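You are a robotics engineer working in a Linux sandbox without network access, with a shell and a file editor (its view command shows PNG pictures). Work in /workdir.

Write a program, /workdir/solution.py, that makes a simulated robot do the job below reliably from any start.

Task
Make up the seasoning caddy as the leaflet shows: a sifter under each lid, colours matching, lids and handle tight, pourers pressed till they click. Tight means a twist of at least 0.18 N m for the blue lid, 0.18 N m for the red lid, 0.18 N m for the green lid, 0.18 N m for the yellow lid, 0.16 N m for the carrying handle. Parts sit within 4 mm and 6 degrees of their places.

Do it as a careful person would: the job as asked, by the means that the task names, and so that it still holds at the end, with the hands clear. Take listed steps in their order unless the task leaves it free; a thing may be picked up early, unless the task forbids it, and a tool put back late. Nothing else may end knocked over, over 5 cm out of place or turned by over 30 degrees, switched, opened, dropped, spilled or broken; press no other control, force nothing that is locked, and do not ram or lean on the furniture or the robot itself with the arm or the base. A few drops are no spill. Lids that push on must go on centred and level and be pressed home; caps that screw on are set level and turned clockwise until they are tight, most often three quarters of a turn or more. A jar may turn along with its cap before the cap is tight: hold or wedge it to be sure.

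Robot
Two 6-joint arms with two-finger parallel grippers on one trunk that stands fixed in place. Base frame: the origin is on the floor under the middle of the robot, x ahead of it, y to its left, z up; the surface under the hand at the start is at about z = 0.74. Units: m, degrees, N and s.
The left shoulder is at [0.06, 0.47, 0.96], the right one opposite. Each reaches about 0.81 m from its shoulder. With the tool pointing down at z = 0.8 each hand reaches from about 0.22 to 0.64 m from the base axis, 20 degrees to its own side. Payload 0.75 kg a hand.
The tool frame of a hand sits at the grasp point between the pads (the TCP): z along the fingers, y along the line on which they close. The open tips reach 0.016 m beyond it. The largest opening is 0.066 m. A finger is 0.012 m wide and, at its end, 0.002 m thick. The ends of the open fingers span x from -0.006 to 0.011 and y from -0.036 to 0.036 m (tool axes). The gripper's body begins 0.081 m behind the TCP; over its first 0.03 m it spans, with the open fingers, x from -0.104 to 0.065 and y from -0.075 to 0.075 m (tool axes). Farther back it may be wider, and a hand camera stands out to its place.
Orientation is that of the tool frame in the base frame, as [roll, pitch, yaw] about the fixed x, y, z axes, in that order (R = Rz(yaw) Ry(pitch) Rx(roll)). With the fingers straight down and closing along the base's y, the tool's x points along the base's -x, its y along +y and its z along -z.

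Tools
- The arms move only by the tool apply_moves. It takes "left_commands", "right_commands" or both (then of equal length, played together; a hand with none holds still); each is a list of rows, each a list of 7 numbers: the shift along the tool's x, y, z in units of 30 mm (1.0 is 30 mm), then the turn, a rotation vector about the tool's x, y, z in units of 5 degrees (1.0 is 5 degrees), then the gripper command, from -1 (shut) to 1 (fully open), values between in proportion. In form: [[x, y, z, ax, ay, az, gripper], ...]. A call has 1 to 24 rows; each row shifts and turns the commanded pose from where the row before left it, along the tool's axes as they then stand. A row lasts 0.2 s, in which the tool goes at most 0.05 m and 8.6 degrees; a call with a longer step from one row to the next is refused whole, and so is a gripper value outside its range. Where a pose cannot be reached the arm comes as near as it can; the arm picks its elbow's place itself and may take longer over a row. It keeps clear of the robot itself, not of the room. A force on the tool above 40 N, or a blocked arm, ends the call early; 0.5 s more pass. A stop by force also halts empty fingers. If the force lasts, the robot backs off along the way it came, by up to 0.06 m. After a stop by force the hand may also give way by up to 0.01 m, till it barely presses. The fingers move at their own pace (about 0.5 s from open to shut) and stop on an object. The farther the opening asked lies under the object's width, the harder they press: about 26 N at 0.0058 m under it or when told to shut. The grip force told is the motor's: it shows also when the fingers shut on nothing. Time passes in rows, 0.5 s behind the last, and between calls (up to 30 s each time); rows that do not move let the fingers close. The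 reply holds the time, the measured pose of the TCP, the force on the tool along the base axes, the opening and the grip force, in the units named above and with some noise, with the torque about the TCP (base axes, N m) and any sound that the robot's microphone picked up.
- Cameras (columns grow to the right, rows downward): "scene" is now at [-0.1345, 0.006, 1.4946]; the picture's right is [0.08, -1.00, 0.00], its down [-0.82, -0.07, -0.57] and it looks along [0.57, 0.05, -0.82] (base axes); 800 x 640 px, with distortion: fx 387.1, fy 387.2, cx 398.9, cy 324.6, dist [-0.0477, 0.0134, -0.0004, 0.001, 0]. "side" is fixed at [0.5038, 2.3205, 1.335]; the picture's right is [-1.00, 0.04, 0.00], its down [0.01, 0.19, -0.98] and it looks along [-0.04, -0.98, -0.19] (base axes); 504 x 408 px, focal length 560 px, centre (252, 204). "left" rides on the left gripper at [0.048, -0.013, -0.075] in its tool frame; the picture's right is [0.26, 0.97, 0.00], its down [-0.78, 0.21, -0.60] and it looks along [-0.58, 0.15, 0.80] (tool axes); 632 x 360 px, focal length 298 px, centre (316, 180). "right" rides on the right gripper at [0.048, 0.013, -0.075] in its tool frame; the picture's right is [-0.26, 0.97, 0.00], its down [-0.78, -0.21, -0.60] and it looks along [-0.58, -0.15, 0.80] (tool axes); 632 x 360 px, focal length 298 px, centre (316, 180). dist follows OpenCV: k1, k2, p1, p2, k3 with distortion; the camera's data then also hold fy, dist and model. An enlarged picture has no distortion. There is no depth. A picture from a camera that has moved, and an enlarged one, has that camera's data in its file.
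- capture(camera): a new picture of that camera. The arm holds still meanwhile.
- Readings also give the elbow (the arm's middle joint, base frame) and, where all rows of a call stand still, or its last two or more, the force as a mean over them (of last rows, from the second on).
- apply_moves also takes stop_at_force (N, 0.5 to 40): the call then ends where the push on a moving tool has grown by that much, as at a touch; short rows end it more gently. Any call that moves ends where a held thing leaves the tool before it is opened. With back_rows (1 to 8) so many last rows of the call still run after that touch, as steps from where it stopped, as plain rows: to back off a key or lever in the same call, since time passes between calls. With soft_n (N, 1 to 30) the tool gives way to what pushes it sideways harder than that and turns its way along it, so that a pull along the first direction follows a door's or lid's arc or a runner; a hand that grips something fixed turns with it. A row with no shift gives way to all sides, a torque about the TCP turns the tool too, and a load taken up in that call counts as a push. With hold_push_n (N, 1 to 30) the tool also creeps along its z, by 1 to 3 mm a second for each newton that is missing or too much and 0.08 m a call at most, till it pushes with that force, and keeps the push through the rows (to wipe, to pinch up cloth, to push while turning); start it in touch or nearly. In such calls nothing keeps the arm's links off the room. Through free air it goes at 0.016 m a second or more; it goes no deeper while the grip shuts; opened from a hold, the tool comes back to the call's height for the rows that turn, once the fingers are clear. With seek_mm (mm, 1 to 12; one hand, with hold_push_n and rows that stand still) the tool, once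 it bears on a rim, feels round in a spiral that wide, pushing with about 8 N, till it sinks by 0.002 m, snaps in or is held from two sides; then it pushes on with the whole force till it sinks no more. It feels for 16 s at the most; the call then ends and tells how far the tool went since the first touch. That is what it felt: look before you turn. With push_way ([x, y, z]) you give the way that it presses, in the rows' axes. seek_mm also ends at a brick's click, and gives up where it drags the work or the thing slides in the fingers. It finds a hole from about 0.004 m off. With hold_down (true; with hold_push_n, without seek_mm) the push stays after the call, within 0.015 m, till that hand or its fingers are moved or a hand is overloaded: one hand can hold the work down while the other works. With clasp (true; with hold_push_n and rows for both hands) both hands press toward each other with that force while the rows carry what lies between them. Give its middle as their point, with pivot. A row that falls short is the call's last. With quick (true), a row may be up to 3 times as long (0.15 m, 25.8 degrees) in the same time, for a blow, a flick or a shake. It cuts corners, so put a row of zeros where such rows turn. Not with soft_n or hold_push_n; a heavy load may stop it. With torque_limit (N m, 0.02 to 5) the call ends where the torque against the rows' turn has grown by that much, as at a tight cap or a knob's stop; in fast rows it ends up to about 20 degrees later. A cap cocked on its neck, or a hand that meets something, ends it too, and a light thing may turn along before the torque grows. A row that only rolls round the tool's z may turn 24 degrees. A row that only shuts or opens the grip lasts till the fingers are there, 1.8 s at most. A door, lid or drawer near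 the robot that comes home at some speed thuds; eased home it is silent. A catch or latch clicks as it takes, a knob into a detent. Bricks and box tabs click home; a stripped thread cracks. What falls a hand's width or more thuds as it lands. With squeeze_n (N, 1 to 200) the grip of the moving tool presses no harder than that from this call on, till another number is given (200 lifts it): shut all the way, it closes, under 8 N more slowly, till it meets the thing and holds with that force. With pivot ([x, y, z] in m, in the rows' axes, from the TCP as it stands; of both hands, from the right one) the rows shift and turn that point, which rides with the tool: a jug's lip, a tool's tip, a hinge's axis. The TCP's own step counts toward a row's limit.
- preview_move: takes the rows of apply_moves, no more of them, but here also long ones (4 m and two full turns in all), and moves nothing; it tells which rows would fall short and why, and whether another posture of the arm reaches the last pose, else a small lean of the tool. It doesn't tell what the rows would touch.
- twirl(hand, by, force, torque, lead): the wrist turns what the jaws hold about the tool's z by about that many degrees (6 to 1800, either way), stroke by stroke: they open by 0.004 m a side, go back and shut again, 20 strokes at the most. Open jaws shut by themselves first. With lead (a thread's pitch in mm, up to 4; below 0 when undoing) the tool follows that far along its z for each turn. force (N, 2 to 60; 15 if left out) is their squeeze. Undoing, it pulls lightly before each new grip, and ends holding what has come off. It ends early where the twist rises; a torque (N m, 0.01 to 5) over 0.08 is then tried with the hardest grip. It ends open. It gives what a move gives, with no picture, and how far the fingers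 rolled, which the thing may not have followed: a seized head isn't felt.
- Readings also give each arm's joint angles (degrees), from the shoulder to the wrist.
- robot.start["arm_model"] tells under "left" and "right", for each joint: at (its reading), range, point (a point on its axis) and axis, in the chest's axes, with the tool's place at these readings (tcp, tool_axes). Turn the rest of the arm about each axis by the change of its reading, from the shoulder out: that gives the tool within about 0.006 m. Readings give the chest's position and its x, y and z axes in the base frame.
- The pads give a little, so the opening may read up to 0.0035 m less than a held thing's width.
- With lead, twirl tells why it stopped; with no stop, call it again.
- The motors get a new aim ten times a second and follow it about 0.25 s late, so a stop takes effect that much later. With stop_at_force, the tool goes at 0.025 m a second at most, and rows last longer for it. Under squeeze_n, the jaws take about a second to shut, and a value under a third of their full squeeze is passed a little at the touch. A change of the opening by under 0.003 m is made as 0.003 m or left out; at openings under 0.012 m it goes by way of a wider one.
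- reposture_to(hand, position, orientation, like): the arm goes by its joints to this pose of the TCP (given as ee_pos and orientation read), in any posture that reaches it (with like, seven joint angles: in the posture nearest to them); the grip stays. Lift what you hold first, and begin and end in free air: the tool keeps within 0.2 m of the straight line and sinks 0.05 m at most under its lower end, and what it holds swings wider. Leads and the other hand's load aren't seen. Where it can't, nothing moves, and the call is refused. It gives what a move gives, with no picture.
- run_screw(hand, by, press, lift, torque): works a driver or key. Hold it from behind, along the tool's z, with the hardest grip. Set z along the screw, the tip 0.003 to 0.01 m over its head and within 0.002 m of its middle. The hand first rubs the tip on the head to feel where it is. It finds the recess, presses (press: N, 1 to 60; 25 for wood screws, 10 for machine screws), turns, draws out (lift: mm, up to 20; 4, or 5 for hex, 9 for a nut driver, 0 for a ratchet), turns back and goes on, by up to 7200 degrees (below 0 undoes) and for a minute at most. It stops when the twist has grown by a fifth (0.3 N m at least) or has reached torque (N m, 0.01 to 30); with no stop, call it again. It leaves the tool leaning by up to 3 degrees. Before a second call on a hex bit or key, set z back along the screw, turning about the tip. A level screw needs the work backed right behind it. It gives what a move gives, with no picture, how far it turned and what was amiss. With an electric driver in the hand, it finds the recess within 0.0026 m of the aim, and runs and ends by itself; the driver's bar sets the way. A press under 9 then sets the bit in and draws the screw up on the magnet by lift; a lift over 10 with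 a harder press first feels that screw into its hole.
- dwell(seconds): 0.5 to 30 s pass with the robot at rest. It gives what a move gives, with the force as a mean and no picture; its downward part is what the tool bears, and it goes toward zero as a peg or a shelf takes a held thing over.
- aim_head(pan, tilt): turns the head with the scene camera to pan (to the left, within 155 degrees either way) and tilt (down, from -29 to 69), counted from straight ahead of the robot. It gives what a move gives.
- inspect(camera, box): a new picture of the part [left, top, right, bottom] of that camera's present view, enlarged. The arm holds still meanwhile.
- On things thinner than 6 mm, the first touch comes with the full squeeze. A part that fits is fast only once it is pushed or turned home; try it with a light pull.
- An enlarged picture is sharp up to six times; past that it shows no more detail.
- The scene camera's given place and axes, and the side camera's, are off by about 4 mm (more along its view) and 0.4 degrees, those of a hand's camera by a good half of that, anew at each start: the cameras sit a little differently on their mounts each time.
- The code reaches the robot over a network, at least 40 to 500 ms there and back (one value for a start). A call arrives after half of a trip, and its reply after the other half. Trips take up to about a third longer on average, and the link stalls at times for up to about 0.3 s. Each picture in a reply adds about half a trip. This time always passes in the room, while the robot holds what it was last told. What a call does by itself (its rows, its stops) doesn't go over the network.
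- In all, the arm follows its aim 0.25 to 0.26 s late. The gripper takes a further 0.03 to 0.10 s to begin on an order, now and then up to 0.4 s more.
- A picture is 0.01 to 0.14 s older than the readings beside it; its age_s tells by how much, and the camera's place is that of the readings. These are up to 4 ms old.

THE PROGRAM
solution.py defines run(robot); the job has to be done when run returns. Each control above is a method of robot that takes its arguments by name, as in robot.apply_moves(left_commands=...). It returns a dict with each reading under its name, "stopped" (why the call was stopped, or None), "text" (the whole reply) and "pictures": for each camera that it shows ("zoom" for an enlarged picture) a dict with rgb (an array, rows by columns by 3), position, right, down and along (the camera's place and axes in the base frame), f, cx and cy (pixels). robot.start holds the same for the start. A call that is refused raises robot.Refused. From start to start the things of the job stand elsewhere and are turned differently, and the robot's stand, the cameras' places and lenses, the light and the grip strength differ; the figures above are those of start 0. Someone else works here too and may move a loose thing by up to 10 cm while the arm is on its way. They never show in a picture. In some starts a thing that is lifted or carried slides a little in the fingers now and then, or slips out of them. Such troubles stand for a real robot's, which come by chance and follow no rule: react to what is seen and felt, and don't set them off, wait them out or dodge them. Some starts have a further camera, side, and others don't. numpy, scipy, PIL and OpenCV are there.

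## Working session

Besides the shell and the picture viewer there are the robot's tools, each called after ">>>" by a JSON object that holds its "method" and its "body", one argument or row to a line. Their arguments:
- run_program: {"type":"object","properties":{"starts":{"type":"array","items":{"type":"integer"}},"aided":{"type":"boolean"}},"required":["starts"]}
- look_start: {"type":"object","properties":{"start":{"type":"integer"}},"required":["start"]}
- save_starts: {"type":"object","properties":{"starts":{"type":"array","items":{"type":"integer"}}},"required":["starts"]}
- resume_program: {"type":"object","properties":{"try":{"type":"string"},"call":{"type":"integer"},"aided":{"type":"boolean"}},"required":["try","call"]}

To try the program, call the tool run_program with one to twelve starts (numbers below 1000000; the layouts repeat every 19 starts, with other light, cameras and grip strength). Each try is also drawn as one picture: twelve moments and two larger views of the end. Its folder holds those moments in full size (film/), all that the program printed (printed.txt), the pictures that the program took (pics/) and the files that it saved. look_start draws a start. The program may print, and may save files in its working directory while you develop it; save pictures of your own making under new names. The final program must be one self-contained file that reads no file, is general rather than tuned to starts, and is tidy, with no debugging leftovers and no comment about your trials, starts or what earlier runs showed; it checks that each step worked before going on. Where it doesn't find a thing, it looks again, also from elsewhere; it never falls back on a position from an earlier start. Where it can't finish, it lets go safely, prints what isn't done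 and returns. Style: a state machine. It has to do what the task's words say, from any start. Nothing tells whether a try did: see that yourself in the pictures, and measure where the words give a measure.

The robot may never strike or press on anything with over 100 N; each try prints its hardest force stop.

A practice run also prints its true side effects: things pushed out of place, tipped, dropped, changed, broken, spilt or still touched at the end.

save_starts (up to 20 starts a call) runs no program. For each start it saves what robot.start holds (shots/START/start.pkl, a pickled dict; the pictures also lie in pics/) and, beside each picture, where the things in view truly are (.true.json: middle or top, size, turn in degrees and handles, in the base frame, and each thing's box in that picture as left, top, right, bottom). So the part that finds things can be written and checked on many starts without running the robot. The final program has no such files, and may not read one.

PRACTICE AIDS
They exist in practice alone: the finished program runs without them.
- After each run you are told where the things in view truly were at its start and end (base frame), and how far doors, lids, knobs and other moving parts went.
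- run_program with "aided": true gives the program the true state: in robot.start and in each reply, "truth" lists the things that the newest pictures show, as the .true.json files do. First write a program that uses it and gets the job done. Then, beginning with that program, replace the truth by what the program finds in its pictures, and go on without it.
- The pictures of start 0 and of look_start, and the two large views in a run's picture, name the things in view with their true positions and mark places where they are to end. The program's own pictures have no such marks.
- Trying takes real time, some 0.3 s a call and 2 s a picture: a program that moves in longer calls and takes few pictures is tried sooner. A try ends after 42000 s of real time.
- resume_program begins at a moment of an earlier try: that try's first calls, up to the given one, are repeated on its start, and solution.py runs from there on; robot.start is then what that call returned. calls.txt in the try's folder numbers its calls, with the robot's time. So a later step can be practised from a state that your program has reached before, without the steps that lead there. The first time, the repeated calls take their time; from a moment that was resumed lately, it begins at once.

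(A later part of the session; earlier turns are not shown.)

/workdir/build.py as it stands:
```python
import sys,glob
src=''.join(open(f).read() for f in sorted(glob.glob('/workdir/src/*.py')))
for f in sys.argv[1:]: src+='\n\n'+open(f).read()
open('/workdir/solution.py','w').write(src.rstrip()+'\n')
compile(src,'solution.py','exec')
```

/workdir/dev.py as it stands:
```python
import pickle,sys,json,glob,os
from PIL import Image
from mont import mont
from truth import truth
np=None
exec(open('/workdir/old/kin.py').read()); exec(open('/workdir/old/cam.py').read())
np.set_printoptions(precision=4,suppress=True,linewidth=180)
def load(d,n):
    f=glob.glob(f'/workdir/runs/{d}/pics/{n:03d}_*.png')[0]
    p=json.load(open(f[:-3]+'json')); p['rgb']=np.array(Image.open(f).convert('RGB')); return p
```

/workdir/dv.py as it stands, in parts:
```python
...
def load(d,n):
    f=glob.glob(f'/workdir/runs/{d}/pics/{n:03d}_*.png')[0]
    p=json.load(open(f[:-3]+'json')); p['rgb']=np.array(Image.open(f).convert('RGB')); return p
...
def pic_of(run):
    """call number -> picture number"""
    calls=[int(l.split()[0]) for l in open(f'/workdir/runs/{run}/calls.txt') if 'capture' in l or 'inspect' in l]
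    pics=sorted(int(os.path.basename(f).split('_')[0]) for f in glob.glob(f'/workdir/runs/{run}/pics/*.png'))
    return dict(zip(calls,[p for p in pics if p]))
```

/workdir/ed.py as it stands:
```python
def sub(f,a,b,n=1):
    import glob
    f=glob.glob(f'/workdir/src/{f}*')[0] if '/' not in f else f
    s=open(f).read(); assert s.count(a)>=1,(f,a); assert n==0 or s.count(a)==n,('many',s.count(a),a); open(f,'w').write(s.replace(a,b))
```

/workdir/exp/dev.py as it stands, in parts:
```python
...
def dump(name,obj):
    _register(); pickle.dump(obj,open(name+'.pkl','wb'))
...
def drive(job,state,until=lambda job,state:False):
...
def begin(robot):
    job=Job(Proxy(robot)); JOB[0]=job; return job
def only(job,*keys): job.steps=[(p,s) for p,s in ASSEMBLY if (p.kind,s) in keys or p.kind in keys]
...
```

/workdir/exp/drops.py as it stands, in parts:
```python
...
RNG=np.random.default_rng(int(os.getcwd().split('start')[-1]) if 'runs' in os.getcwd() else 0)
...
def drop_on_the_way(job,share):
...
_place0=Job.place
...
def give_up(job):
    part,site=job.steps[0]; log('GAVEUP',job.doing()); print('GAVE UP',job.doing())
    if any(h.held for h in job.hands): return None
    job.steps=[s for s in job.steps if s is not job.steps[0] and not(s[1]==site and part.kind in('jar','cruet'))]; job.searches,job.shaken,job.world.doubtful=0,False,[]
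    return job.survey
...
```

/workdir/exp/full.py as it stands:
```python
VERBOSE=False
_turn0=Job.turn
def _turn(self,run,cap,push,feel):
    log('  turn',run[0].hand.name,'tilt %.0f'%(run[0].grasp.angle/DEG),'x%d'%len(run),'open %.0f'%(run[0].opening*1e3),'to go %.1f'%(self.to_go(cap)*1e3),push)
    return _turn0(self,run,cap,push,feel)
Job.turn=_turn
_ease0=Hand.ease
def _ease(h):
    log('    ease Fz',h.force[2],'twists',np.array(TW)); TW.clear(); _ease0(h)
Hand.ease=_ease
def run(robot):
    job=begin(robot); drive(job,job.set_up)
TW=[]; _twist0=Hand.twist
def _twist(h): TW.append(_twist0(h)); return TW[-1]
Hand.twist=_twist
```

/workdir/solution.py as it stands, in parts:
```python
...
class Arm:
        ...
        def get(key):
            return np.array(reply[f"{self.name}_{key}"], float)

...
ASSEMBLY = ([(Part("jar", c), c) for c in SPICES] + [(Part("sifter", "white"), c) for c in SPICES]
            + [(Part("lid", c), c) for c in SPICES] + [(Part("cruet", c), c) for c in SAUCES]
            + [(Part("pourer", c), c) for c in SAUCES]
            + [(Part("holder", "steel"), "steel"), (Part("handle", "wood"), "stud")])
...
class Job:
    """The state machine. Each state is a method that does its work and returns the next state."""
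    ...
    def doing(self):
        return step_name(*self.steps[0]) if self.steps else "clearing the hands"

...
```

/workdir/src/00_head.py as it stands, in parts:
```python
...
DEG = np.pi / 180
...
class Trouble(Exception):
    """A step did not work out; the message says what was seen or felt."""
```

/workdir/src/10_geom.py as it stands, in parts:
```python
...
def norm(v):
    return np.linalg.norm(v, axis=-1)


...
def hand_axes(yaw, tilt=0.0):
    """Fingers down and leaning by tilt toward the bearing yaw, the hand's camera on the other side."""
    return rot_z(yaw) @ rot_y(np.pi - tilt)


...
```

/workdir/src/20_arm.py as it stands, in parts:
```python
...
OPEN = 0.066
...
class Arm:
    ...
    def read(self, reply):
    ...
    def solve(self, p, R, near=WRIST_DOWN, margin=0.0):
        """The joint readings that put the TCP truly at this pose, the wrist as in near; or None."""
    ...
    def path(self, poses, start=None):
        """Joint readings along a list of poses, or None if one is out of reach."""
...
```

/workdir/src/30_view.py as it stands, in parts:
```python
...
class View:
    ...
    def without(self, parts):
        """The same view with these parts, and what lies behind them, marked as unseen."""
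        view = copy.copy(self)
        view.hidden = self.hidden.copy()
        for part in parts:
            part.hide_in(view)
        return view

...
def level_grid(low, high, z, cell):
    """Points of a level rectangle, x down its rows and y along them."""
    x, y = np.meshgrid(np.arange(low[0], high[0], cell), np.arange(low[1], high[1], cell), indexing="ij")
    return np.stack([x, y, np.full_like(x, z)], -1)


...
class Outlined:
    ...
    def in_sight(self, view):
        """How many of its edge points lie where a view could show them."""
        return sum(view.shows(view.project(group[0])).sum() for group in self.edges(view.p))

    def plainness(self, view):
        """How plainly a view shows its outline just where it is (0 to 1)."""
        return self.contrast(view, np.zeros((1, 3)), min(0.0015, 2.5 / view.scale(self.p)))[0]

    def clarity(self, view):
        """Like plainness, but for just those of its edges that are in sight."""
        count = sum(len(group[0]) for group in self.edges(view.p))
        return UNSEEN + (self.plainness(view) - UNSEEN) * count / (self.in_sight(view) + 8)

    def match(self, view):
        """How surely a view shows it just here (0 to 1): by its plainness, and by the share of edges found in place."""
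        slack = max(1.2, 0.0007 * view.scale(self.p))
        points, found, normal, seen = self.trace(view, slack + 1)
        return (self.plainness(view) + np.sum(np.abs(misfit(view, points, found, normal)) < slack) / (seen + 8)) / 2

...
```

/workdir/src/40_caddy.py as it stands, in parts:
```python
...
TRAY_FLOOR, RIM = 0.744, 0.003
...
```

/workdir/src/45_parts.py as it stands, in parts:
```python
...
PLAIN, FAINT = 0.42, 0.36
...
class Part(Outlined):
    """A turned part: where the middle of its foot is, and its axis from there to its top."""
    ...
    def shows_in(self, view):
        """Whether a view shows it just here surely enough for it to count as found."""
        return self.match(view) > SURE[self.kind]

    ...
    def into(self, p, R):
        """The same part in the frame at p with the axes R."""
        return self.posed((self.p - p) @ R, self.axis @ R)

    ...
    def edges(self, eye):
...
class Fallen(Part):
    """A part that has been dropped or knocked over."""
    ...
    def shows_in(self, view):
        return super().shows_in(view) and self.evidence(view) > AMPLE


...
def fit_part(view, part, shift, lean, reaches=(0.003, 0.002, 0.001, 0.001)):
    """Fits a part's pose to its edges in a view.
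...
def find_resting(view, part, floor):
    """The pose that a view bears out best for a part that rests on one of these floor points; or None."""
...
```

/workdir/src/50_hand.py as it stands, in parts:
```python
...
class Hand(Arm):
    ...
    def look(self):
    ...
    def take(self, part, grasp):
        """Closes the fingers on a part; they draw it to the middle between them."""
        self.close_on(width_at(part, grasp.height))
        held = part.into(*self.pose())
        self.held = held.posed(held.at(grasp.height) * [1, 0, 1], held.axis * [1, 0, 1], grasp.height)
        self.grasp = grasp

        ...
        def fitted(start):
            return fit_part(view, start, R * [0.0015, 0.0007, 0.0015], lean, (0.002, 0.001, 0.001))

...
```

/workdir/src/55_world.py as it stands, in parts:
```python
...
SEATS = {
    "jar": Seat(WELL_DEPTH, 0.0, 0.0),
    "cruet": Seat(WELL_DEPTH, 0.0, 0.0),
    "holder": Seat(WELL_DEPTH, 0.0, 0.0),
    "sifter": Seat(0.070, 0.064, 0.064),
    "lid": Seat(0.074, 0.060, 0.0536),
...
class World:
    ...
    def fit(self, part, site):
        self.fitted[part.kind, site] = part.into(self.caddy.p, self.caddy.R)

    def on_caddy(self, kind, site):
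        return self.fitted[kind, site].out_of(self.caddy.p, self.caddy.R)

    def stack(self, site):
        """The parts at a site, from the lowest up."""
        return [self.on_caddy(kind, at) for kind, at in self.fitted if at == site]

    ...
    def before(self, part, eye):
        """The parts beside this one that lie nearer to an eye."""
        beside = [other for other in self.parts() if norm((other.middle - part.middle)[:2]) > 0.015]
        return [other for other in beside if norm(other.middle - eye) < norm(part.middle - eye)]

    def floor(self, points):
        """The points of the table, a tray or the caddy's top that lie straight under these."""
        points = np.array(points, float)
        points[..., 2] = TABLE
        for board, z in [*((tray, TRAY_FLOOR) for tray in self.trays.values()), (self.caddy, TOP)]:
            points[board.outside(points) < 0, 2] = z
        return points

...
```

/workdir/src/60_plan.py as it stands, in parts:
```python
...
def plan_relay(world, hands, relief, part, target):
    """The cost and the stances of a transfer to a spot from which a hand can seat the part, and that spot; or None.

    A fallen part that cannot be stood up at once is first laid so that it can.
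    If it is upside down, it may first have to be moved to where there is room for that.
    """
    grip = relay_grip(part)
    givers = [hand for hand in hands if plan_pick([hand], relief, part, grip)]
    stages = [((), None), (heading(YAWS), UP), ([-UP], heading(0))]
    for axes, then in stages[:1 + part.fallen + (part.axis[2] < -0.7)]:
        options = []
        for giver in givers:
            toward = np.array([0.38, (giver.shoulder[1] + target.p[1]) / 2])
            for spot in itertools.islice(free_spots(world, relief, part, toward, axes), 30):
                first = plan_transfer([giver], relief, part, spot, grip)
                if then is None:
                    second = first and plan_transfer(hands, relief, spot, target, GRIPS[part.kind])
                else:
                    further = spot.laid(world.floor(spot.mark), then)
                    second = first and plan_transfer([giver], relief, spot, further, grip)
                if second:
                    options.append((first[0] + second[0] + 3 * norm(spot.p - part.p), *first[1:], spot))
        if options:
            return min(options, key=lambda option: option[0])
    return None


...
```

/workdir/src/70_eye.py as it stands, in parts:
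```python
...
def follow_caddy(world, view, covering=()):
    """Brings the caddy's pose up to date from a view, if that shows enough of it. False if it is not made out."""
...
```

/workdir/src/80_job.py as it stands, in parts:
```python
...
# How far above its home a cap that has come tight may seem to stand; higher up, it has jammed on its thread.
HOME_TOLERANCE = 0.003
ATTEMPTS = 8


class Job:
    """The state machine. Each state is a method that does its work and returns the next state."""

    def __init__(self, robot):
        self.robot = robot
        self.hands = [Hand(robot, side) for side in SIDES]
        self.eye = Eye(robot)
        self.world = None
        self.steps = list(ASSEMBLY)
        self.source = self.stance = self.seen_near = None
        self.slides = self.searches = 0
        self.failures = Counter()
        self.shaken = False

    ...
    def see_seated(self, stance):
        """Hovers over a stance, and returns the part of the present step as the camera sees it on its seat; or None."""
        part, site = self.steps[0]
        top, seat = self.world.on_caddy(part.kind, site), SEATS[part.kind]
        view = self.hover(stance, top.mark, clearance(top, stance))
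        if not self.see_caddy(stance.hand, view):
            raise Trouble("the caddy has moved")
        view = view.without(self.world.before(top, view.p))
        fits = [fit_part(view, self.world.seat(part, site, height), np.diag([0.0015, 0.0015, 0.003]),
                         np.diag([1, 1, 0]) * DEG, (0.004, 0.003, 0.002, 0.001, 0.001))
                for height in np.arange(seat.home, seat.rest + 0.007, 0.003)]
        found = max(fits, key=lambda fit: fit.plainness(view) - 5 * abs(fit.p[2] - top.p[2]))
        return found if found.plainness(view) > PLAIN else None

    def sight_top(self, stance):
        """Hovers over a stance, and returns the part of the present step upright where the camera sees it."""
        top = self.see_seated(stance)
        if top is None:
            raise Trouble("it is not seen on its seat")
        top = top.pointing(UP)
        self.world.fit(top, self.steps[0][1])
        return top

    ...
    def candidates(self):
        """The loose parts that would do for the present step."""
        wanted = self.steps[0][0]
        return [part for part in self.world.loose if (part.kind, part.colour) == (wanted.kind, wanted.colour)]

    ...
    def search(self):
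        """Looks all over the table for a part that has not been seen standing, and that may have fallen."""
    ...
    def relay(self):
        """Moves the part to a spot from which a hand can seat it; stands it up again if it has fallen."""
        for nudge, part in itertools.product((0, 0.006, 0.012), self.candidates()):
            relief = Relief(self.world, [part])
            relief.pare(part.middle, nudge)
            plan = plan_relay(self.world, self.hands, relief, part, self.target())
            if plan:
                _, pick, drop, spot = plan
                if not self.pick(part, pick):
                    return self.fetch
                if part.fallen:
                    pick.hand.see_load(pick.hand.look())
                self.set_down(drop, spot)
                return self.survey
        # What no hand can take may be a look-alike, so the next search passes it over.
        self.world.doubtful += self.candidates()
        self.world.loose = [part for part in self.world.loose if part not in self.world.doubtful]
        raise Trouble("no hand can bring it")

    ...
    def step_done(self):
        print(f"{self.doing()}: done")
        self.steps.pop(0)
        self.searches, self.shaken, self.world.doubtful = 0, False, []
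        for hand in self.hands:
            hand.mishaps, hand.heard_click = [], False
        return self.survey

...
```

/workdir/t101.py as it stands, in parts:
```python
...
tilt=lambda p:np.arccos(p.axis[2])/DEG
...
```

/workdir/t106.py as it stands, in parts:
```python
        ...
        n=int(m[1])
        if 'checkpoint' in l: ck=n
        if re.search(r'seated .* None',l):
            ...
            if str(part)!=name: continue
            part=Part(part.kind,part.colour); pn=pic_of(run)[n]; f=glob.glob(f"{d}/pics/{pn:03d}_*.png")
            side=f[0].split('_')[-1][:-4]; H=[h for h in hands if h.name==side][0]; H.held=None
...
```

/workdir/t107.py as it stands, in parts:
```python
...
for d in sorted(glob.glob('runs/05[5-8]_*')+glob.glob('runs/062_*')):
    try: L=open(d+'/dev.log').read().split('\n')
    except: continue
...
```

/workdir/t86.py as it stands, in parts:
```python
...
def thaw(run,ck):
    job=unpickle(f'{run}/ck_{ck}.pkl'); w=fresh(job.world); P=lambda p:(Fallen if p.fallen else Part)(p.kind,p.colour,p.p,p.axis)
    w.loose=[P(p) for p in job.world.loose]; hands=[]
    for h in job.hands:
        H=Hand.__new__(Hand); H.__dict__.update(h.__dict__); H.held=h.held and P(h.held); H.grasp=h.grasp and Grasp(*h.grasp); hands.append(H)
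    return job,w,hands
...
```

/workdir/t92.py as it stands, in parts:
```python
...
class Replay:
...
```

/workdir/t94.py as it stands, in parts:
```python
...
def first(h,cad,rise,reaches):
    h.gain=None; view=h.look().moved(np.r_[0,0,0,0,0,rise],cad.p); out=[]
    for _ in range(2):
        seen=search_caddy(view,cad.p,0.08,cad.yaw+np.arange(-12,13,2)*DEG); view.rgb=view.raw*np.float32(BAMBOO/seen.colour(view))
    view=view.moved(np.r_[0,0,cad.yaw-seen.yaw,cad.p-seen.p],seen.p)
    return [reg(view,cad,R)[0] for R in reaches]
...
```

View /workdir/tmp/a.png

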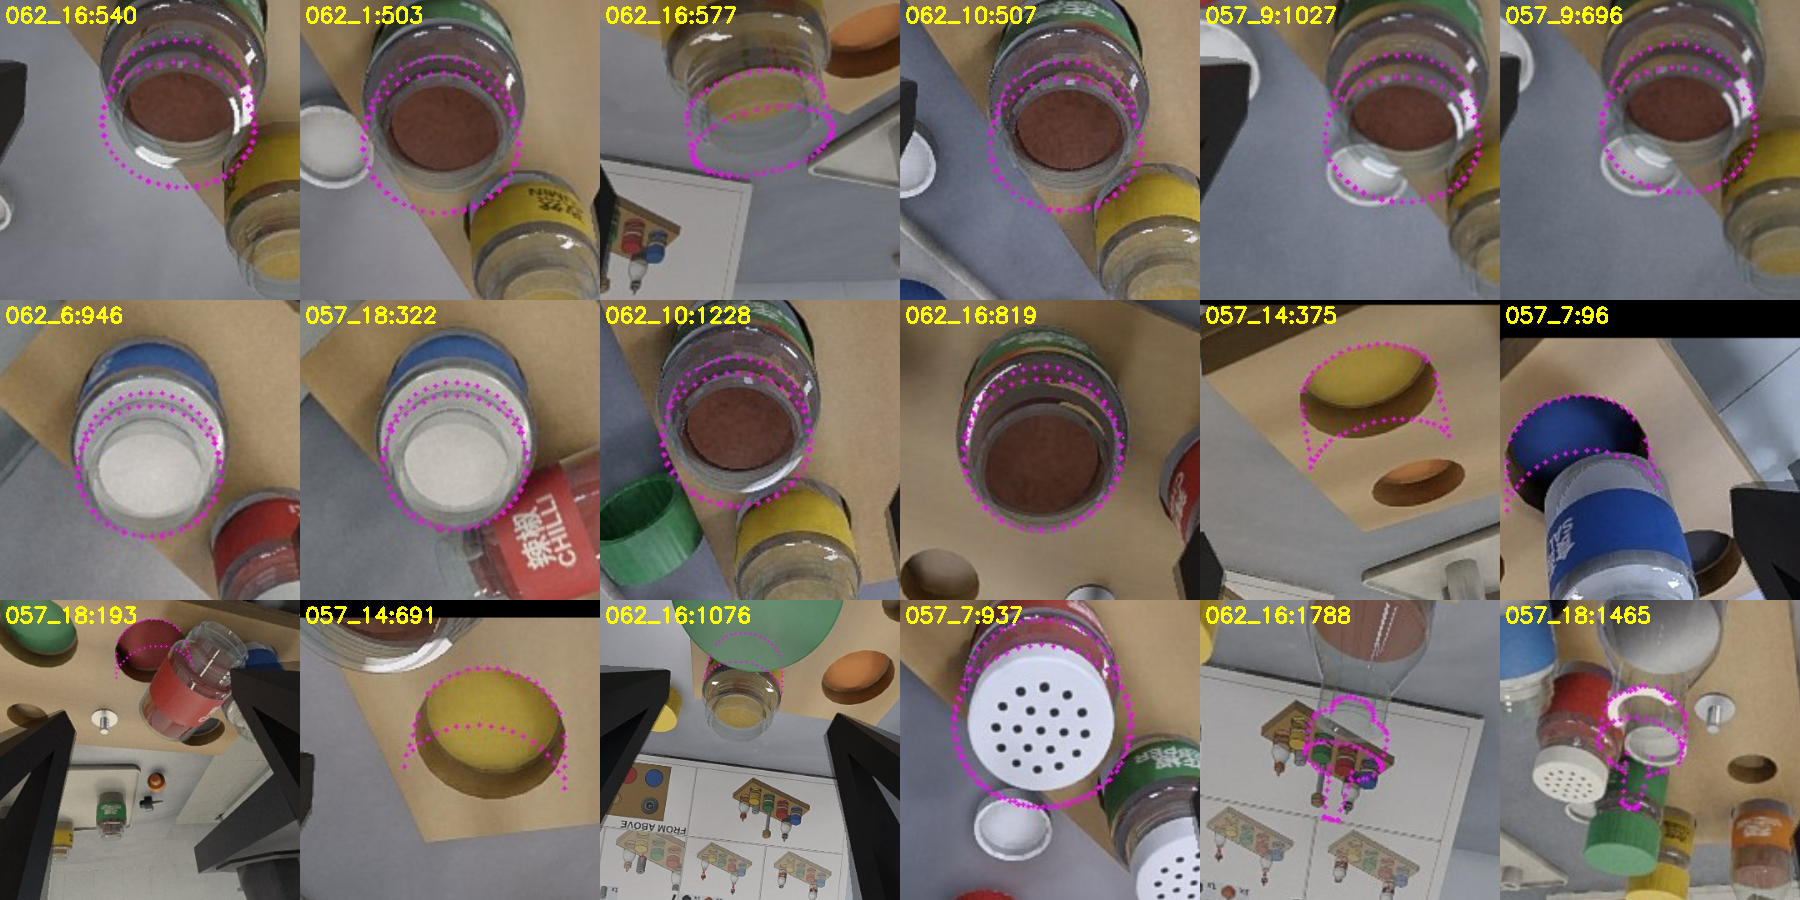

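```bash
cd /workdir && cat > t108.py <<'E'
# features of all looks at seats
from t101 import *
import re
from t92 import Replay
rows=[]
for d in sorted(sum((glob.glob('runs/'+a) for a in sys.argv[2:]),[])):
    run=os.path.basename(d); i=int(run.split('start')[1]); lines=open(d+'/dev.log').read().split('\n'); ck=None
    if not os.path.exists(d+'/pics'): continue
    for k,l in enumerate(lines):
        m=re.match(r'\[(\d+) ',l)
        if not m: continue
        n=int(m[1])
        if 'checkpoint' in l: ck=n
        m=re.search(r'seated (.*?) [lr]-?\d+ (None|\[.*plain (\S+))',l)
        if m:
          try:
            job,w,hands=thaw(run,ck); name=m[1]
            part,site=job.steps[0]
            if str(part)!=name:
                part=[p for p in w.stack(site) if str(p)==name][0]
            part=Part(part.kind,part.colour); pn=pic_of(run)[n]; f=glob.glob(f"{d}/pics/{pn:03d}_*.png")
            side=f[0].split('_')[-1][:-4]; H=[h for h in hands if h.name==side][0]; H.held=None
            r=Replay(run,i%19); r.q=[pn]; H.robot=r; H.width=OPEN; H.q=H.solve(np.array([.42,-.2*H.side,.86]),hand_axes(0)); v=H.look()
            seat=SEATS[part.kind]; w.fitted.setdefault((part.kind,site),w.seat(part,site,seat.rest).into(w.caddy.p,w.caddy.R))
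            follow_caddy(w,v); top=w.on_caddy(part.kind,site); v=v.without(w.before(top,v.p))
            fits=[fit_part(v,w.seat(part,site,h),np.diag([.0015,.0015,.003]),np.diag([1,1,0])*DEG,(.004,.003,.002,.001,.001)) for h in np.arange(seat.home,seat.rest+.007,.003)]
            f=max(fits,key=lambda fit:fit.plainness(v)-5*abs(fit.p[2]-top.p[2])); home=w.seat(part,site,seat.home)
            count=sum(len(g[0]) for g in f.edges(v.p))
            rows.append(dict(run=run,n=n,kind=part.kind,name=name,log=m[3] and float(m[3]),plain=f.plainness(v),clar=f.clarity(v),match=f.match(v),seen=f.in_sight(v)/count,z=1e3*(f.p-home.p)[2],xy=1e3*norm((f.p-home.p)[:2]),tilt=tilt(f)))
          except Exception as e: print(run,n,repr(e)[:80])
pickle.dump(rows,open(f'tmp/seats{sys.argv[1]}.pkl','wb')); print(len(rows))
E
(timeout 1500 python3 t108.py a '062_*' > tmp/a.log 2>&1 &) ; (timeout 1500 python3 t108.py b '058_*' '057_*' > tmp/b.log 2>&1 &); sleep 400; tail -3 tmp/a.log tmp/b.log 2>/dev/null || (tail -n 3 tmp/a.log; tail -n 3 tmp/b.log)
```

```text
300
561
```

```bash
cd /workdir && cat > t109.py <<'E'
import pickle,numpy as np,sys
R=pickle.load(open('tmp/seatsa.pkl','rb'))+pickle.load(open('tmp/seatsb.pkl','rb'))
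for kind in ('jar','sifter','lid','cruet','pourer','holder','handle'):
    rows=sorted([r for r in R if r['kind']==kind],key=lambda r:r['match'])
    print('==',kind,len(rows),'match pct',np.percentile([r['match'] for r in rows],[10,25,50,75,90]).round(2))
    rows=[r for r in rows if r['plain']>.38 and r['z']<10]
    lim={'sifter':.85,'jar':.7,'lid':.68,'cruet':.68,'pourer':.75,'holder':.7,'handle':.66}[kind]
    print('  '.join('%s:%d m%.2f p%.2f c%.2f s%.1f z%.0f;'%(r['run'].replace('_start','_'),r['n'],r['match'],r['plain'],r['clar'],r['seen'],r['z']) for r in rows if r['match']<lim)[:1700])
E
python3 t109.py
```

```text
== jar 251 match pct [0.1  0.43 0.77 0.82 0.84]
057_9:386 m0.34 p0.39 c0.37 s1.0 z6;  057_12:232 m0.37 p0.39 c0.37 s1.0 z-4;  057_7:96 m0.40 p0.45 c0.42 s1.0 z-4;  057_14:375 m0.41 p0.42 c0.40 s1.0 z-6;  057_14:691 m0.42 p0.48 c0.45 s1.0 z-4;  057_4:1109 m0.43 p0.40 c0.51 s0.4 z-1;  057_18:193 m0.43 p0.47 c0.44 s1.0 z-4;  062_1:932 m0.45 p0.40 c0.52 s0.4 z-1;  057_18:1244 m0.50 p0.46 c0.60 s0.4 z1;  062_16:1008 m0.51 p0.44 c0.58 s0.4 z3;  062_10:1388 m0.51 p0.46 c0.63 s0.4 z0;  062_16:1111 m0.52 p0.43 c0.60 s0.3 z0;  062_13:1640 m0.52 p0.46 c0.60 s0.4 z1;  062_13:1590 m0.52 p0.44 c0.60 s0.4 z1;  062_13:1665 m0.53 p0.48 c0.63 s0.4 z2;  062_13:1565 m0.53 p0.45 c0.61 s0.4 z2;  062_16:1146 m0.53 p0.46 c0.63 s0.4 z-0;  057_4:1216 m0.54 p0.52 c0.63 s0.5 z-0;  062_16:1076 m0.54 p0.43 c0.60 s0.3 z-0;  062_13:1615 m0.54 p0.49 c0.63 s0.5 z2;  062_16:896 m0.55 p0.45 c0.61 s0.4 z0;  062_16:1046 m0.56 p0.46 c0.63 s0.4 z0;  062_6:1463 m0.61 p0.55 c0.66 s0.6 z-0;  057_7:1108 m0.63 p0.58 c0.71 s0.5 z0;  057_12:613 m0.66 p0.59 c0.72 s0.6 z-0;  057_9:490 m0.67 p0.65 c0.74 s0.7 z-0;  057_9:1088 m0.69 p0.66 c0.69 s0.7 z0;
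== sifter 129 match pct [0.34 0.46 0.93 0.95 0.95]
057_9:528 m0.35 p0.39 c0.38 s1.0 z-2;  062_16:540 m0.38 p0.42 c0.41 s1.0 z-3;  057_18:723 m0.38 p0.44 c0.42 s1.0 z-3;  062_6:1063 m0.39 p0.40 c0.39 s1.0 z-2;  062_6:556 m0.39 p0.42 c0.40 s1.0 z5;  062_16:812 m0.39 p0.40 c0.39 s1.0 z-3;  057_9:614 m0.39 p0.39 c0.38 s1.0 z5;  057_14:733 m0.40 p0.49 c0.47 s1.0 z3;  062_16:815 m0.40 p0.41 c0.40 s1.0 z-1;  062_1:503 m0.42 p0.44 c0.42 s1.0 z-0;  062_6:564 m0.43 p0.47 c0.45 s1.0 z-0;  062_6:1055 m0.44 p0.48 c0.46 s1.0 z-4;  057_9:522 m0.45 p0.47 c0.45 s1.0 z6;  062_16:577 m0.45 p0.49 c0.47 s1.0 z1;  062_1:897 m0.46 p0.53 c0.51 s1.0 z3;  062_16:819 m0.48 p0.48 c0.46 s1.0 z-8;  062_10:507 m0.48 p0.52 c0.50 s1.0 z-2;  057_9:696 m0.50 p0.54 c0.52 s1.0 z1;  057_9:1027 m0.50 p0.54 c0.52 s1.0 z1;  062_10:1228 m0.53 p0.57 c0.55 s1.0 z-6;  062_16:883 m0.60 p0.57 c0.54 s1.0 z-3;  062_6:946 m0.69 p0.63 c0.60 s1.0 z-10;  057_18:322 m0.70 p0.67 c0.64 s1.0 z-10;
== lid 256 match pct [0.22 0.71 0.79 0.83 0.86]
062_13:1392 m0.30 p0.38 c0.38 s1.0 z-4;  062_2:800 m0.37 p0.39 c0.38 s1.0 z1;  057_7:937 m0.37 p0.42 c0.41 s1.0 z-5;  062_10:1214 m0.38 p0.40 c0.39 s1.0 z-4;  058_69:672 m0.57 p0.76 c0.71 s1.0 z-1;  058_60:739 m0.58 p0.81 c0.75 s1.0 z-1;  058_69:634 m0.61 p0.75 c0.70 s1.0 z-1;  058_64:557 m0.63 p0.85 c0.79 s1.0 z-1;  058_59:394 m0.65 p0.61 c0.59 s1.0 z2;  058_59:726 m0.65 p0.79 c0.73 s1.0 z-1;  058_59:832 m0.66 p0.74 c0.69 s1.0 z1;  058_62:372 m0.66 p0.76 c0.70 s1.0 z0;  058_59:689 m0.66 p0.82 c0.76 s1.0 z-0;  058_62:407 m0.66 p0.74 c0.69 s1.0 z0;  058_69:548 m0.67 p0.83 c0.77 s1.0 z-1;  058_59:870 m0.68 p0.69 c0.65 s1.0 z1;
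== cruet 76 match pct [0.09 0.14 0.71 0.76 0.8 ]
062_2:1432 m0.45 p0.49 c0.46 s1.0 z-6;  062_16:1275 m0.47 p0.53 c0.48 s1.0 z-6;  062_2:1864 m0.49 p0.60 c0.48 s1.0 z-3;  062_2:1835 m0.49 p0.60 c0.48 s1.0 z-3;  062_2:1805 m0.49 p0.60 c0.48 s1.0 z-3;  062_2:1434 m0.53 p0.61 c0.47 s1.0 z-3;  057_7:1288 m0.67 p0.65 c0.59 s1.0 z2;  057_7:1577 m0.68 p0.65 c0.59 s1.0 z1;
== pourer 83 match pct [0.2  0.3  0.72 0.82 0.85]
057_18:1465 m0.41 p0.46 c0.44 s1.0 z0;  062_16:1788 m0.41 p0.42 c0.41 s1.0 z0;  058_62:895 m0.59 p0.55 c0.52 s1.0 z0;  062_10:1720 m0.65 p0.58 c0.56 s1.0 z0;  062_13:2086 m0.65 p0.62 c0.59 s1.0 z0;  058_67:833 m0.68 p0.61 c0.59 s1.0 z0;  057_4:1678 m0.70 p0.61 c0.58 s1.0 z0;  062_13:2173 m0.71 p0.67 c0.64 s1.0 z0;  058_64:948 m0.72 p0.69 c0.65 s1.0 z-0;  062_6:2080 m0.72 p0.66 c0.63 s1.0 z-0;  058_68:862 m0.72 p0.69 c0.66 s1.0 z0;  057_7:1608 m0.72 p0.70 c0.66 s1.0 z0;  058_67:872 m0.73 p0.68 c0.65 s1.0 z0;  058_69:944 m0.73 p0.69 c0.66 s1.0 z1;  058_60:900 m0.73 p0.67 c0.64 s1.0 z-0;  062_10:1804 m0.74 p0.68 c0.65 s1.0 z-0;  058_68:864 m0.74 p0.71 c0.66 s1.0 z-0;
== holder 29 match pct [0.28 0.32 0.55 0.68 0.7 ]
062_10:1836 m0.32 p0.39 c0.38 s1.0 z6;  057_4:1713 m0.33 p0.41 c0.40 s1.0 z-1;  062_2:2114 m0.37 p0.40 c0.39 s1.0 z7;  062_10:1839 m0.38 p0.40 c0.39 s1.0 z3;  057_7:1643 m0.38 p0.46 c0.44 s1.0 z8;  062_2:2116 m0.42 p0.48 c0.46 s1.0 z7;  062_2:2218 m0.55 p0.56 c0.54 s1.0 z2;  062_6:2155 m0.66 p0.59 c0.57 s1.0 z-0;  058_62:976 m0.66 p0.64 c0.61 s1.0 z0;  058_59:1041 m0.66 p0.61 c0.58 s1.0 z1;  058_64:990 m0.68 p0.65 c0.62 s1.0 z0;  062_1:1946 m0.68 p0.67 c0.64 s1.0 z0;  057_18:1712 m0.68 p0.64 c0.61 s1.0 z0;  062_16:2008 m0.68 p0.63 c0.60 s1.0 z0;  057_12:1160 m0.69 p0.63 c0.62 s1.0 z0;  058_67:911 m0.69 p0.69 c0.66 s1.0 z0;
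== handle 37 match pct [0.27 0.62 0.7  0.72 0.74]
058_62:1029 m0.62 p0.57 c0.55 s1.0 z6;  057_12:1264 m0.63 p0.52 c0.50 s1.0 z6;
```

```bash
cd /workdir && cat > e3.py <<'E'
from ed import sub
sub('80','''HOME_TOLERANCE = 0.003
ATTEMPTS = 8
''','''HOME_TOLERANCE = 0.003
# The match from which a part counts as seen on its seat; a bare neck or well has much the same outline.
SEATED = {"jar": 0.48, "cruet": 0.59, "lid": 0.47, "handle": 0.48, "holder": 0.49, "pourer": 0.5, "sifter": 0.77}
# How many failures, and how many moves of its part to another spot, a step may take.
ATTEMPTS, RELAYS = 10, 20
''')
sub('80','''        return found if found.plainness(view) > PLAIN else None

''','''        if found.match(view) > SEATED[part.kind]:
            return found
        # A lid may also hang cocked on the jar's neck.
        neck = level_grid(top.p[:2] - 0.015, top.p[:2] + 0.015, top.p[2], 0.003).reshape(-1, 3)
        cocked = part.kind == "lid" and find_resting(view, Fallen(part.kind, part.colour), neck)
        return cocked if cocked and cocked.shows_in(view) else None

''')
sub('80','''        if top is None:
            raise Trouble("it is not seen on its seat")''','''        if top is None or top.fallen:
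            raise Trouble("it is not seen on its seat")''')
sub('80','self.slides = self.searches = 0','self.slides = self.searches = self.relays = 0')
sub('80','''        for nudge, part in itertools.product((0, 0.006, 0.012), self.candidates()):
''','''        self.relays += 1
        if self.relays > RELAYS:
            return self.give_up
        for nudge, part in itertools.product((0, 0.006, 0.012), self.candidates()):
''')
sub('80','self.searches, self.shaken, self.world.doubtful = 0, False, []','self.searches, self.relays, self.shaken, self.world.doubtful = 0, 0, False, []')
sub('60','''                    options.append((first[0] + second[0] + 3 * norm(spot.p - part.p), *first[1:], spot))
''','''                    # Off the trays, there is no rim to stop a laid part from rolling away.
                    may_roll = spot.fallen and world.floor(spot.mark)[2] < TRAY_FLOOR
                    options.append((first[0] + second[0] + 3 * norm(spot.p - part.p) + 4 * may_roll, *first[1:], spot))
''')
E
PYTHONPATH=. python3 e3.py && python3 build.py && python3 lint.py; grep -n "TRAY_FLOOR *=\|TABLE.*=" src/40* src/00* src/10* | head -3; sed -i 's/job.searches,job.shaken,job.world.doubtful=0,False,\[\]/job.searches,job.relays,job.shaken,job.world.doubtful=0,0,False,[]/' exp/drops.py; grep -n "def _refind" -A2 exp/dev.py; cat t8.py | head -40
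```

```text
unused arg edges eye 639
default never used send openings
src/00_head.py:19:TABLE = 0.74
70:def _refind(r,w,v,part,reach,pre):
71-    if pre is True: return 0
72-    if v.size[0]==632:
from dv import *
def d(s): return '%s%d/%.0f'%(s.hand.name[0],round(s.grasp.angle/DEG),s.cost)+('h%.0f'%(s.grasp.height*1e3) if HH else '')
HH=False
def route(w,hand,part,a,b,tgt,others):
    rel=Relief(w,[part]); hand.q=a.q; hand.held=part.into(a.p,a.R)
    r=plan_route(hand,rel,hand.solve(a.p+.03*UP,a.R,a.q),hand.solve(b.p+.03*UP,b.R,b.q),width_at(part,a.grasp.height),others); hand.held=None
    return '' if r else '!ROUTE'
def dry(i,show=('jar','cruet','holder'),tight=False):
    w,hands=world_of(i); path=plan_slide(w)
    if path: w.caddy=path[-1]
    t0=time.time(); line=[]
    for p,site in ASSEMBLY:
        S=SEATS[p.kind]; tgt=w.seat(p,site,S.rest); opts=[l for l in w.loose if (l.kind,l.colour)==(p.kind,p.colour)]
        if not opts: line.append('?'+str(p)); w.fit(w.seat(p,site,S.home),site); continue
        best=None
        for part in opts:
            rel=Relief(w,[part]); t=plan_transfer(hands,rel,part,tgt,GRIPS[part.kind])
            if t and (best is None or t[0]<best[0][0]): best=(t,part)
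        s=p.kind[0]+site[0]+':'
        if best:
            t,part=best; s+=d(t[1])+'>%.0f'%t[2].cost+route(w,t[1].hand,part,t[1],t[2],tgt,np.array([[0,0,3.]]))
            if viewpoint(Relief(w),t[1],part.mark,clearance(part,t[1])) is None: s+='!VIEW'
            if t[0]>8: s+='!'
        else:
            for part in opts:
                rel=Relief(w,[part]); r=plan_relay(w,hands,rel,part,tgt)
                if r: break
            s+='RELAY %s %.0f'%(d(r[1]),r[0]) if r else '!NONE'
        w.loose.remove(part); w.fit(w.seat(p,site,S.home),site)
        rel=Relief(w,[k for k in w.fitted if k[1]==site])
        if p.kind in('lid','handle') and tight:
            run=plan_stroke(hands,rel,tgt); s+=' S%sx%d'%(d(run[0]),len(run)) if run else ' !STROKE'
        if p.kind=='lid' and tight:
            tt=plan_tightening(hands,rel,w.on_caddy('jar',site),w.on_caddy('lid',site)); s+=' T%s,%s=%.0f'%(d(tt[1]),d(tt[2][0]),tt[0]) if tt else ' !TIGHT'
        if p.kind=='pourer' and tight:
            o=plan_pick(hands,rel,w.on_caddy('pourer',site),PRESS); s+=' P'+d(o[0]) if o else ' !PRESS'
        if p.kind in show or '!' in s or 'RELAY' in s: line.append(s)
    print(i,' '.join(line),'%.0fs'%(time.time()-t0),flush=True)
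if __name__=='__main__':
    for i in eval(sys.argv[1]): dry(i,*map(eval,sys.argv[2:]))
```

```bash
cd /workdir && cat > exp/drops2.py <<'E'
COUNT=Counter()
def place(job):
    kind=job.steps[0][0].kind
    if COUNT[job.doing()]<{'sifter':2,'lid':1}.get(kind,0):
        COUNT[job.doing()]+=1; drop_on_the_way(job,RNG.uniform(.3,1))
    return _place0(job)
Job.place=place
def run(robot):
    sys.stdout=open(os.devnull,'w'); job=begin(robot); only(job,'jar','sifter','lid'); job.steps=[s for s in ASSEMBLY if s[0].kind in('jar','sifter','lid')]; drive(job,job.set_up)
E
cp -r src old/src_064 && python3 build.py exp/dev.py exp/full.py exp/drops.py exp/drops2.py && python3 -c "import ast;ast.parse(open('solution.py').read())"
```

```text
(no output)
```

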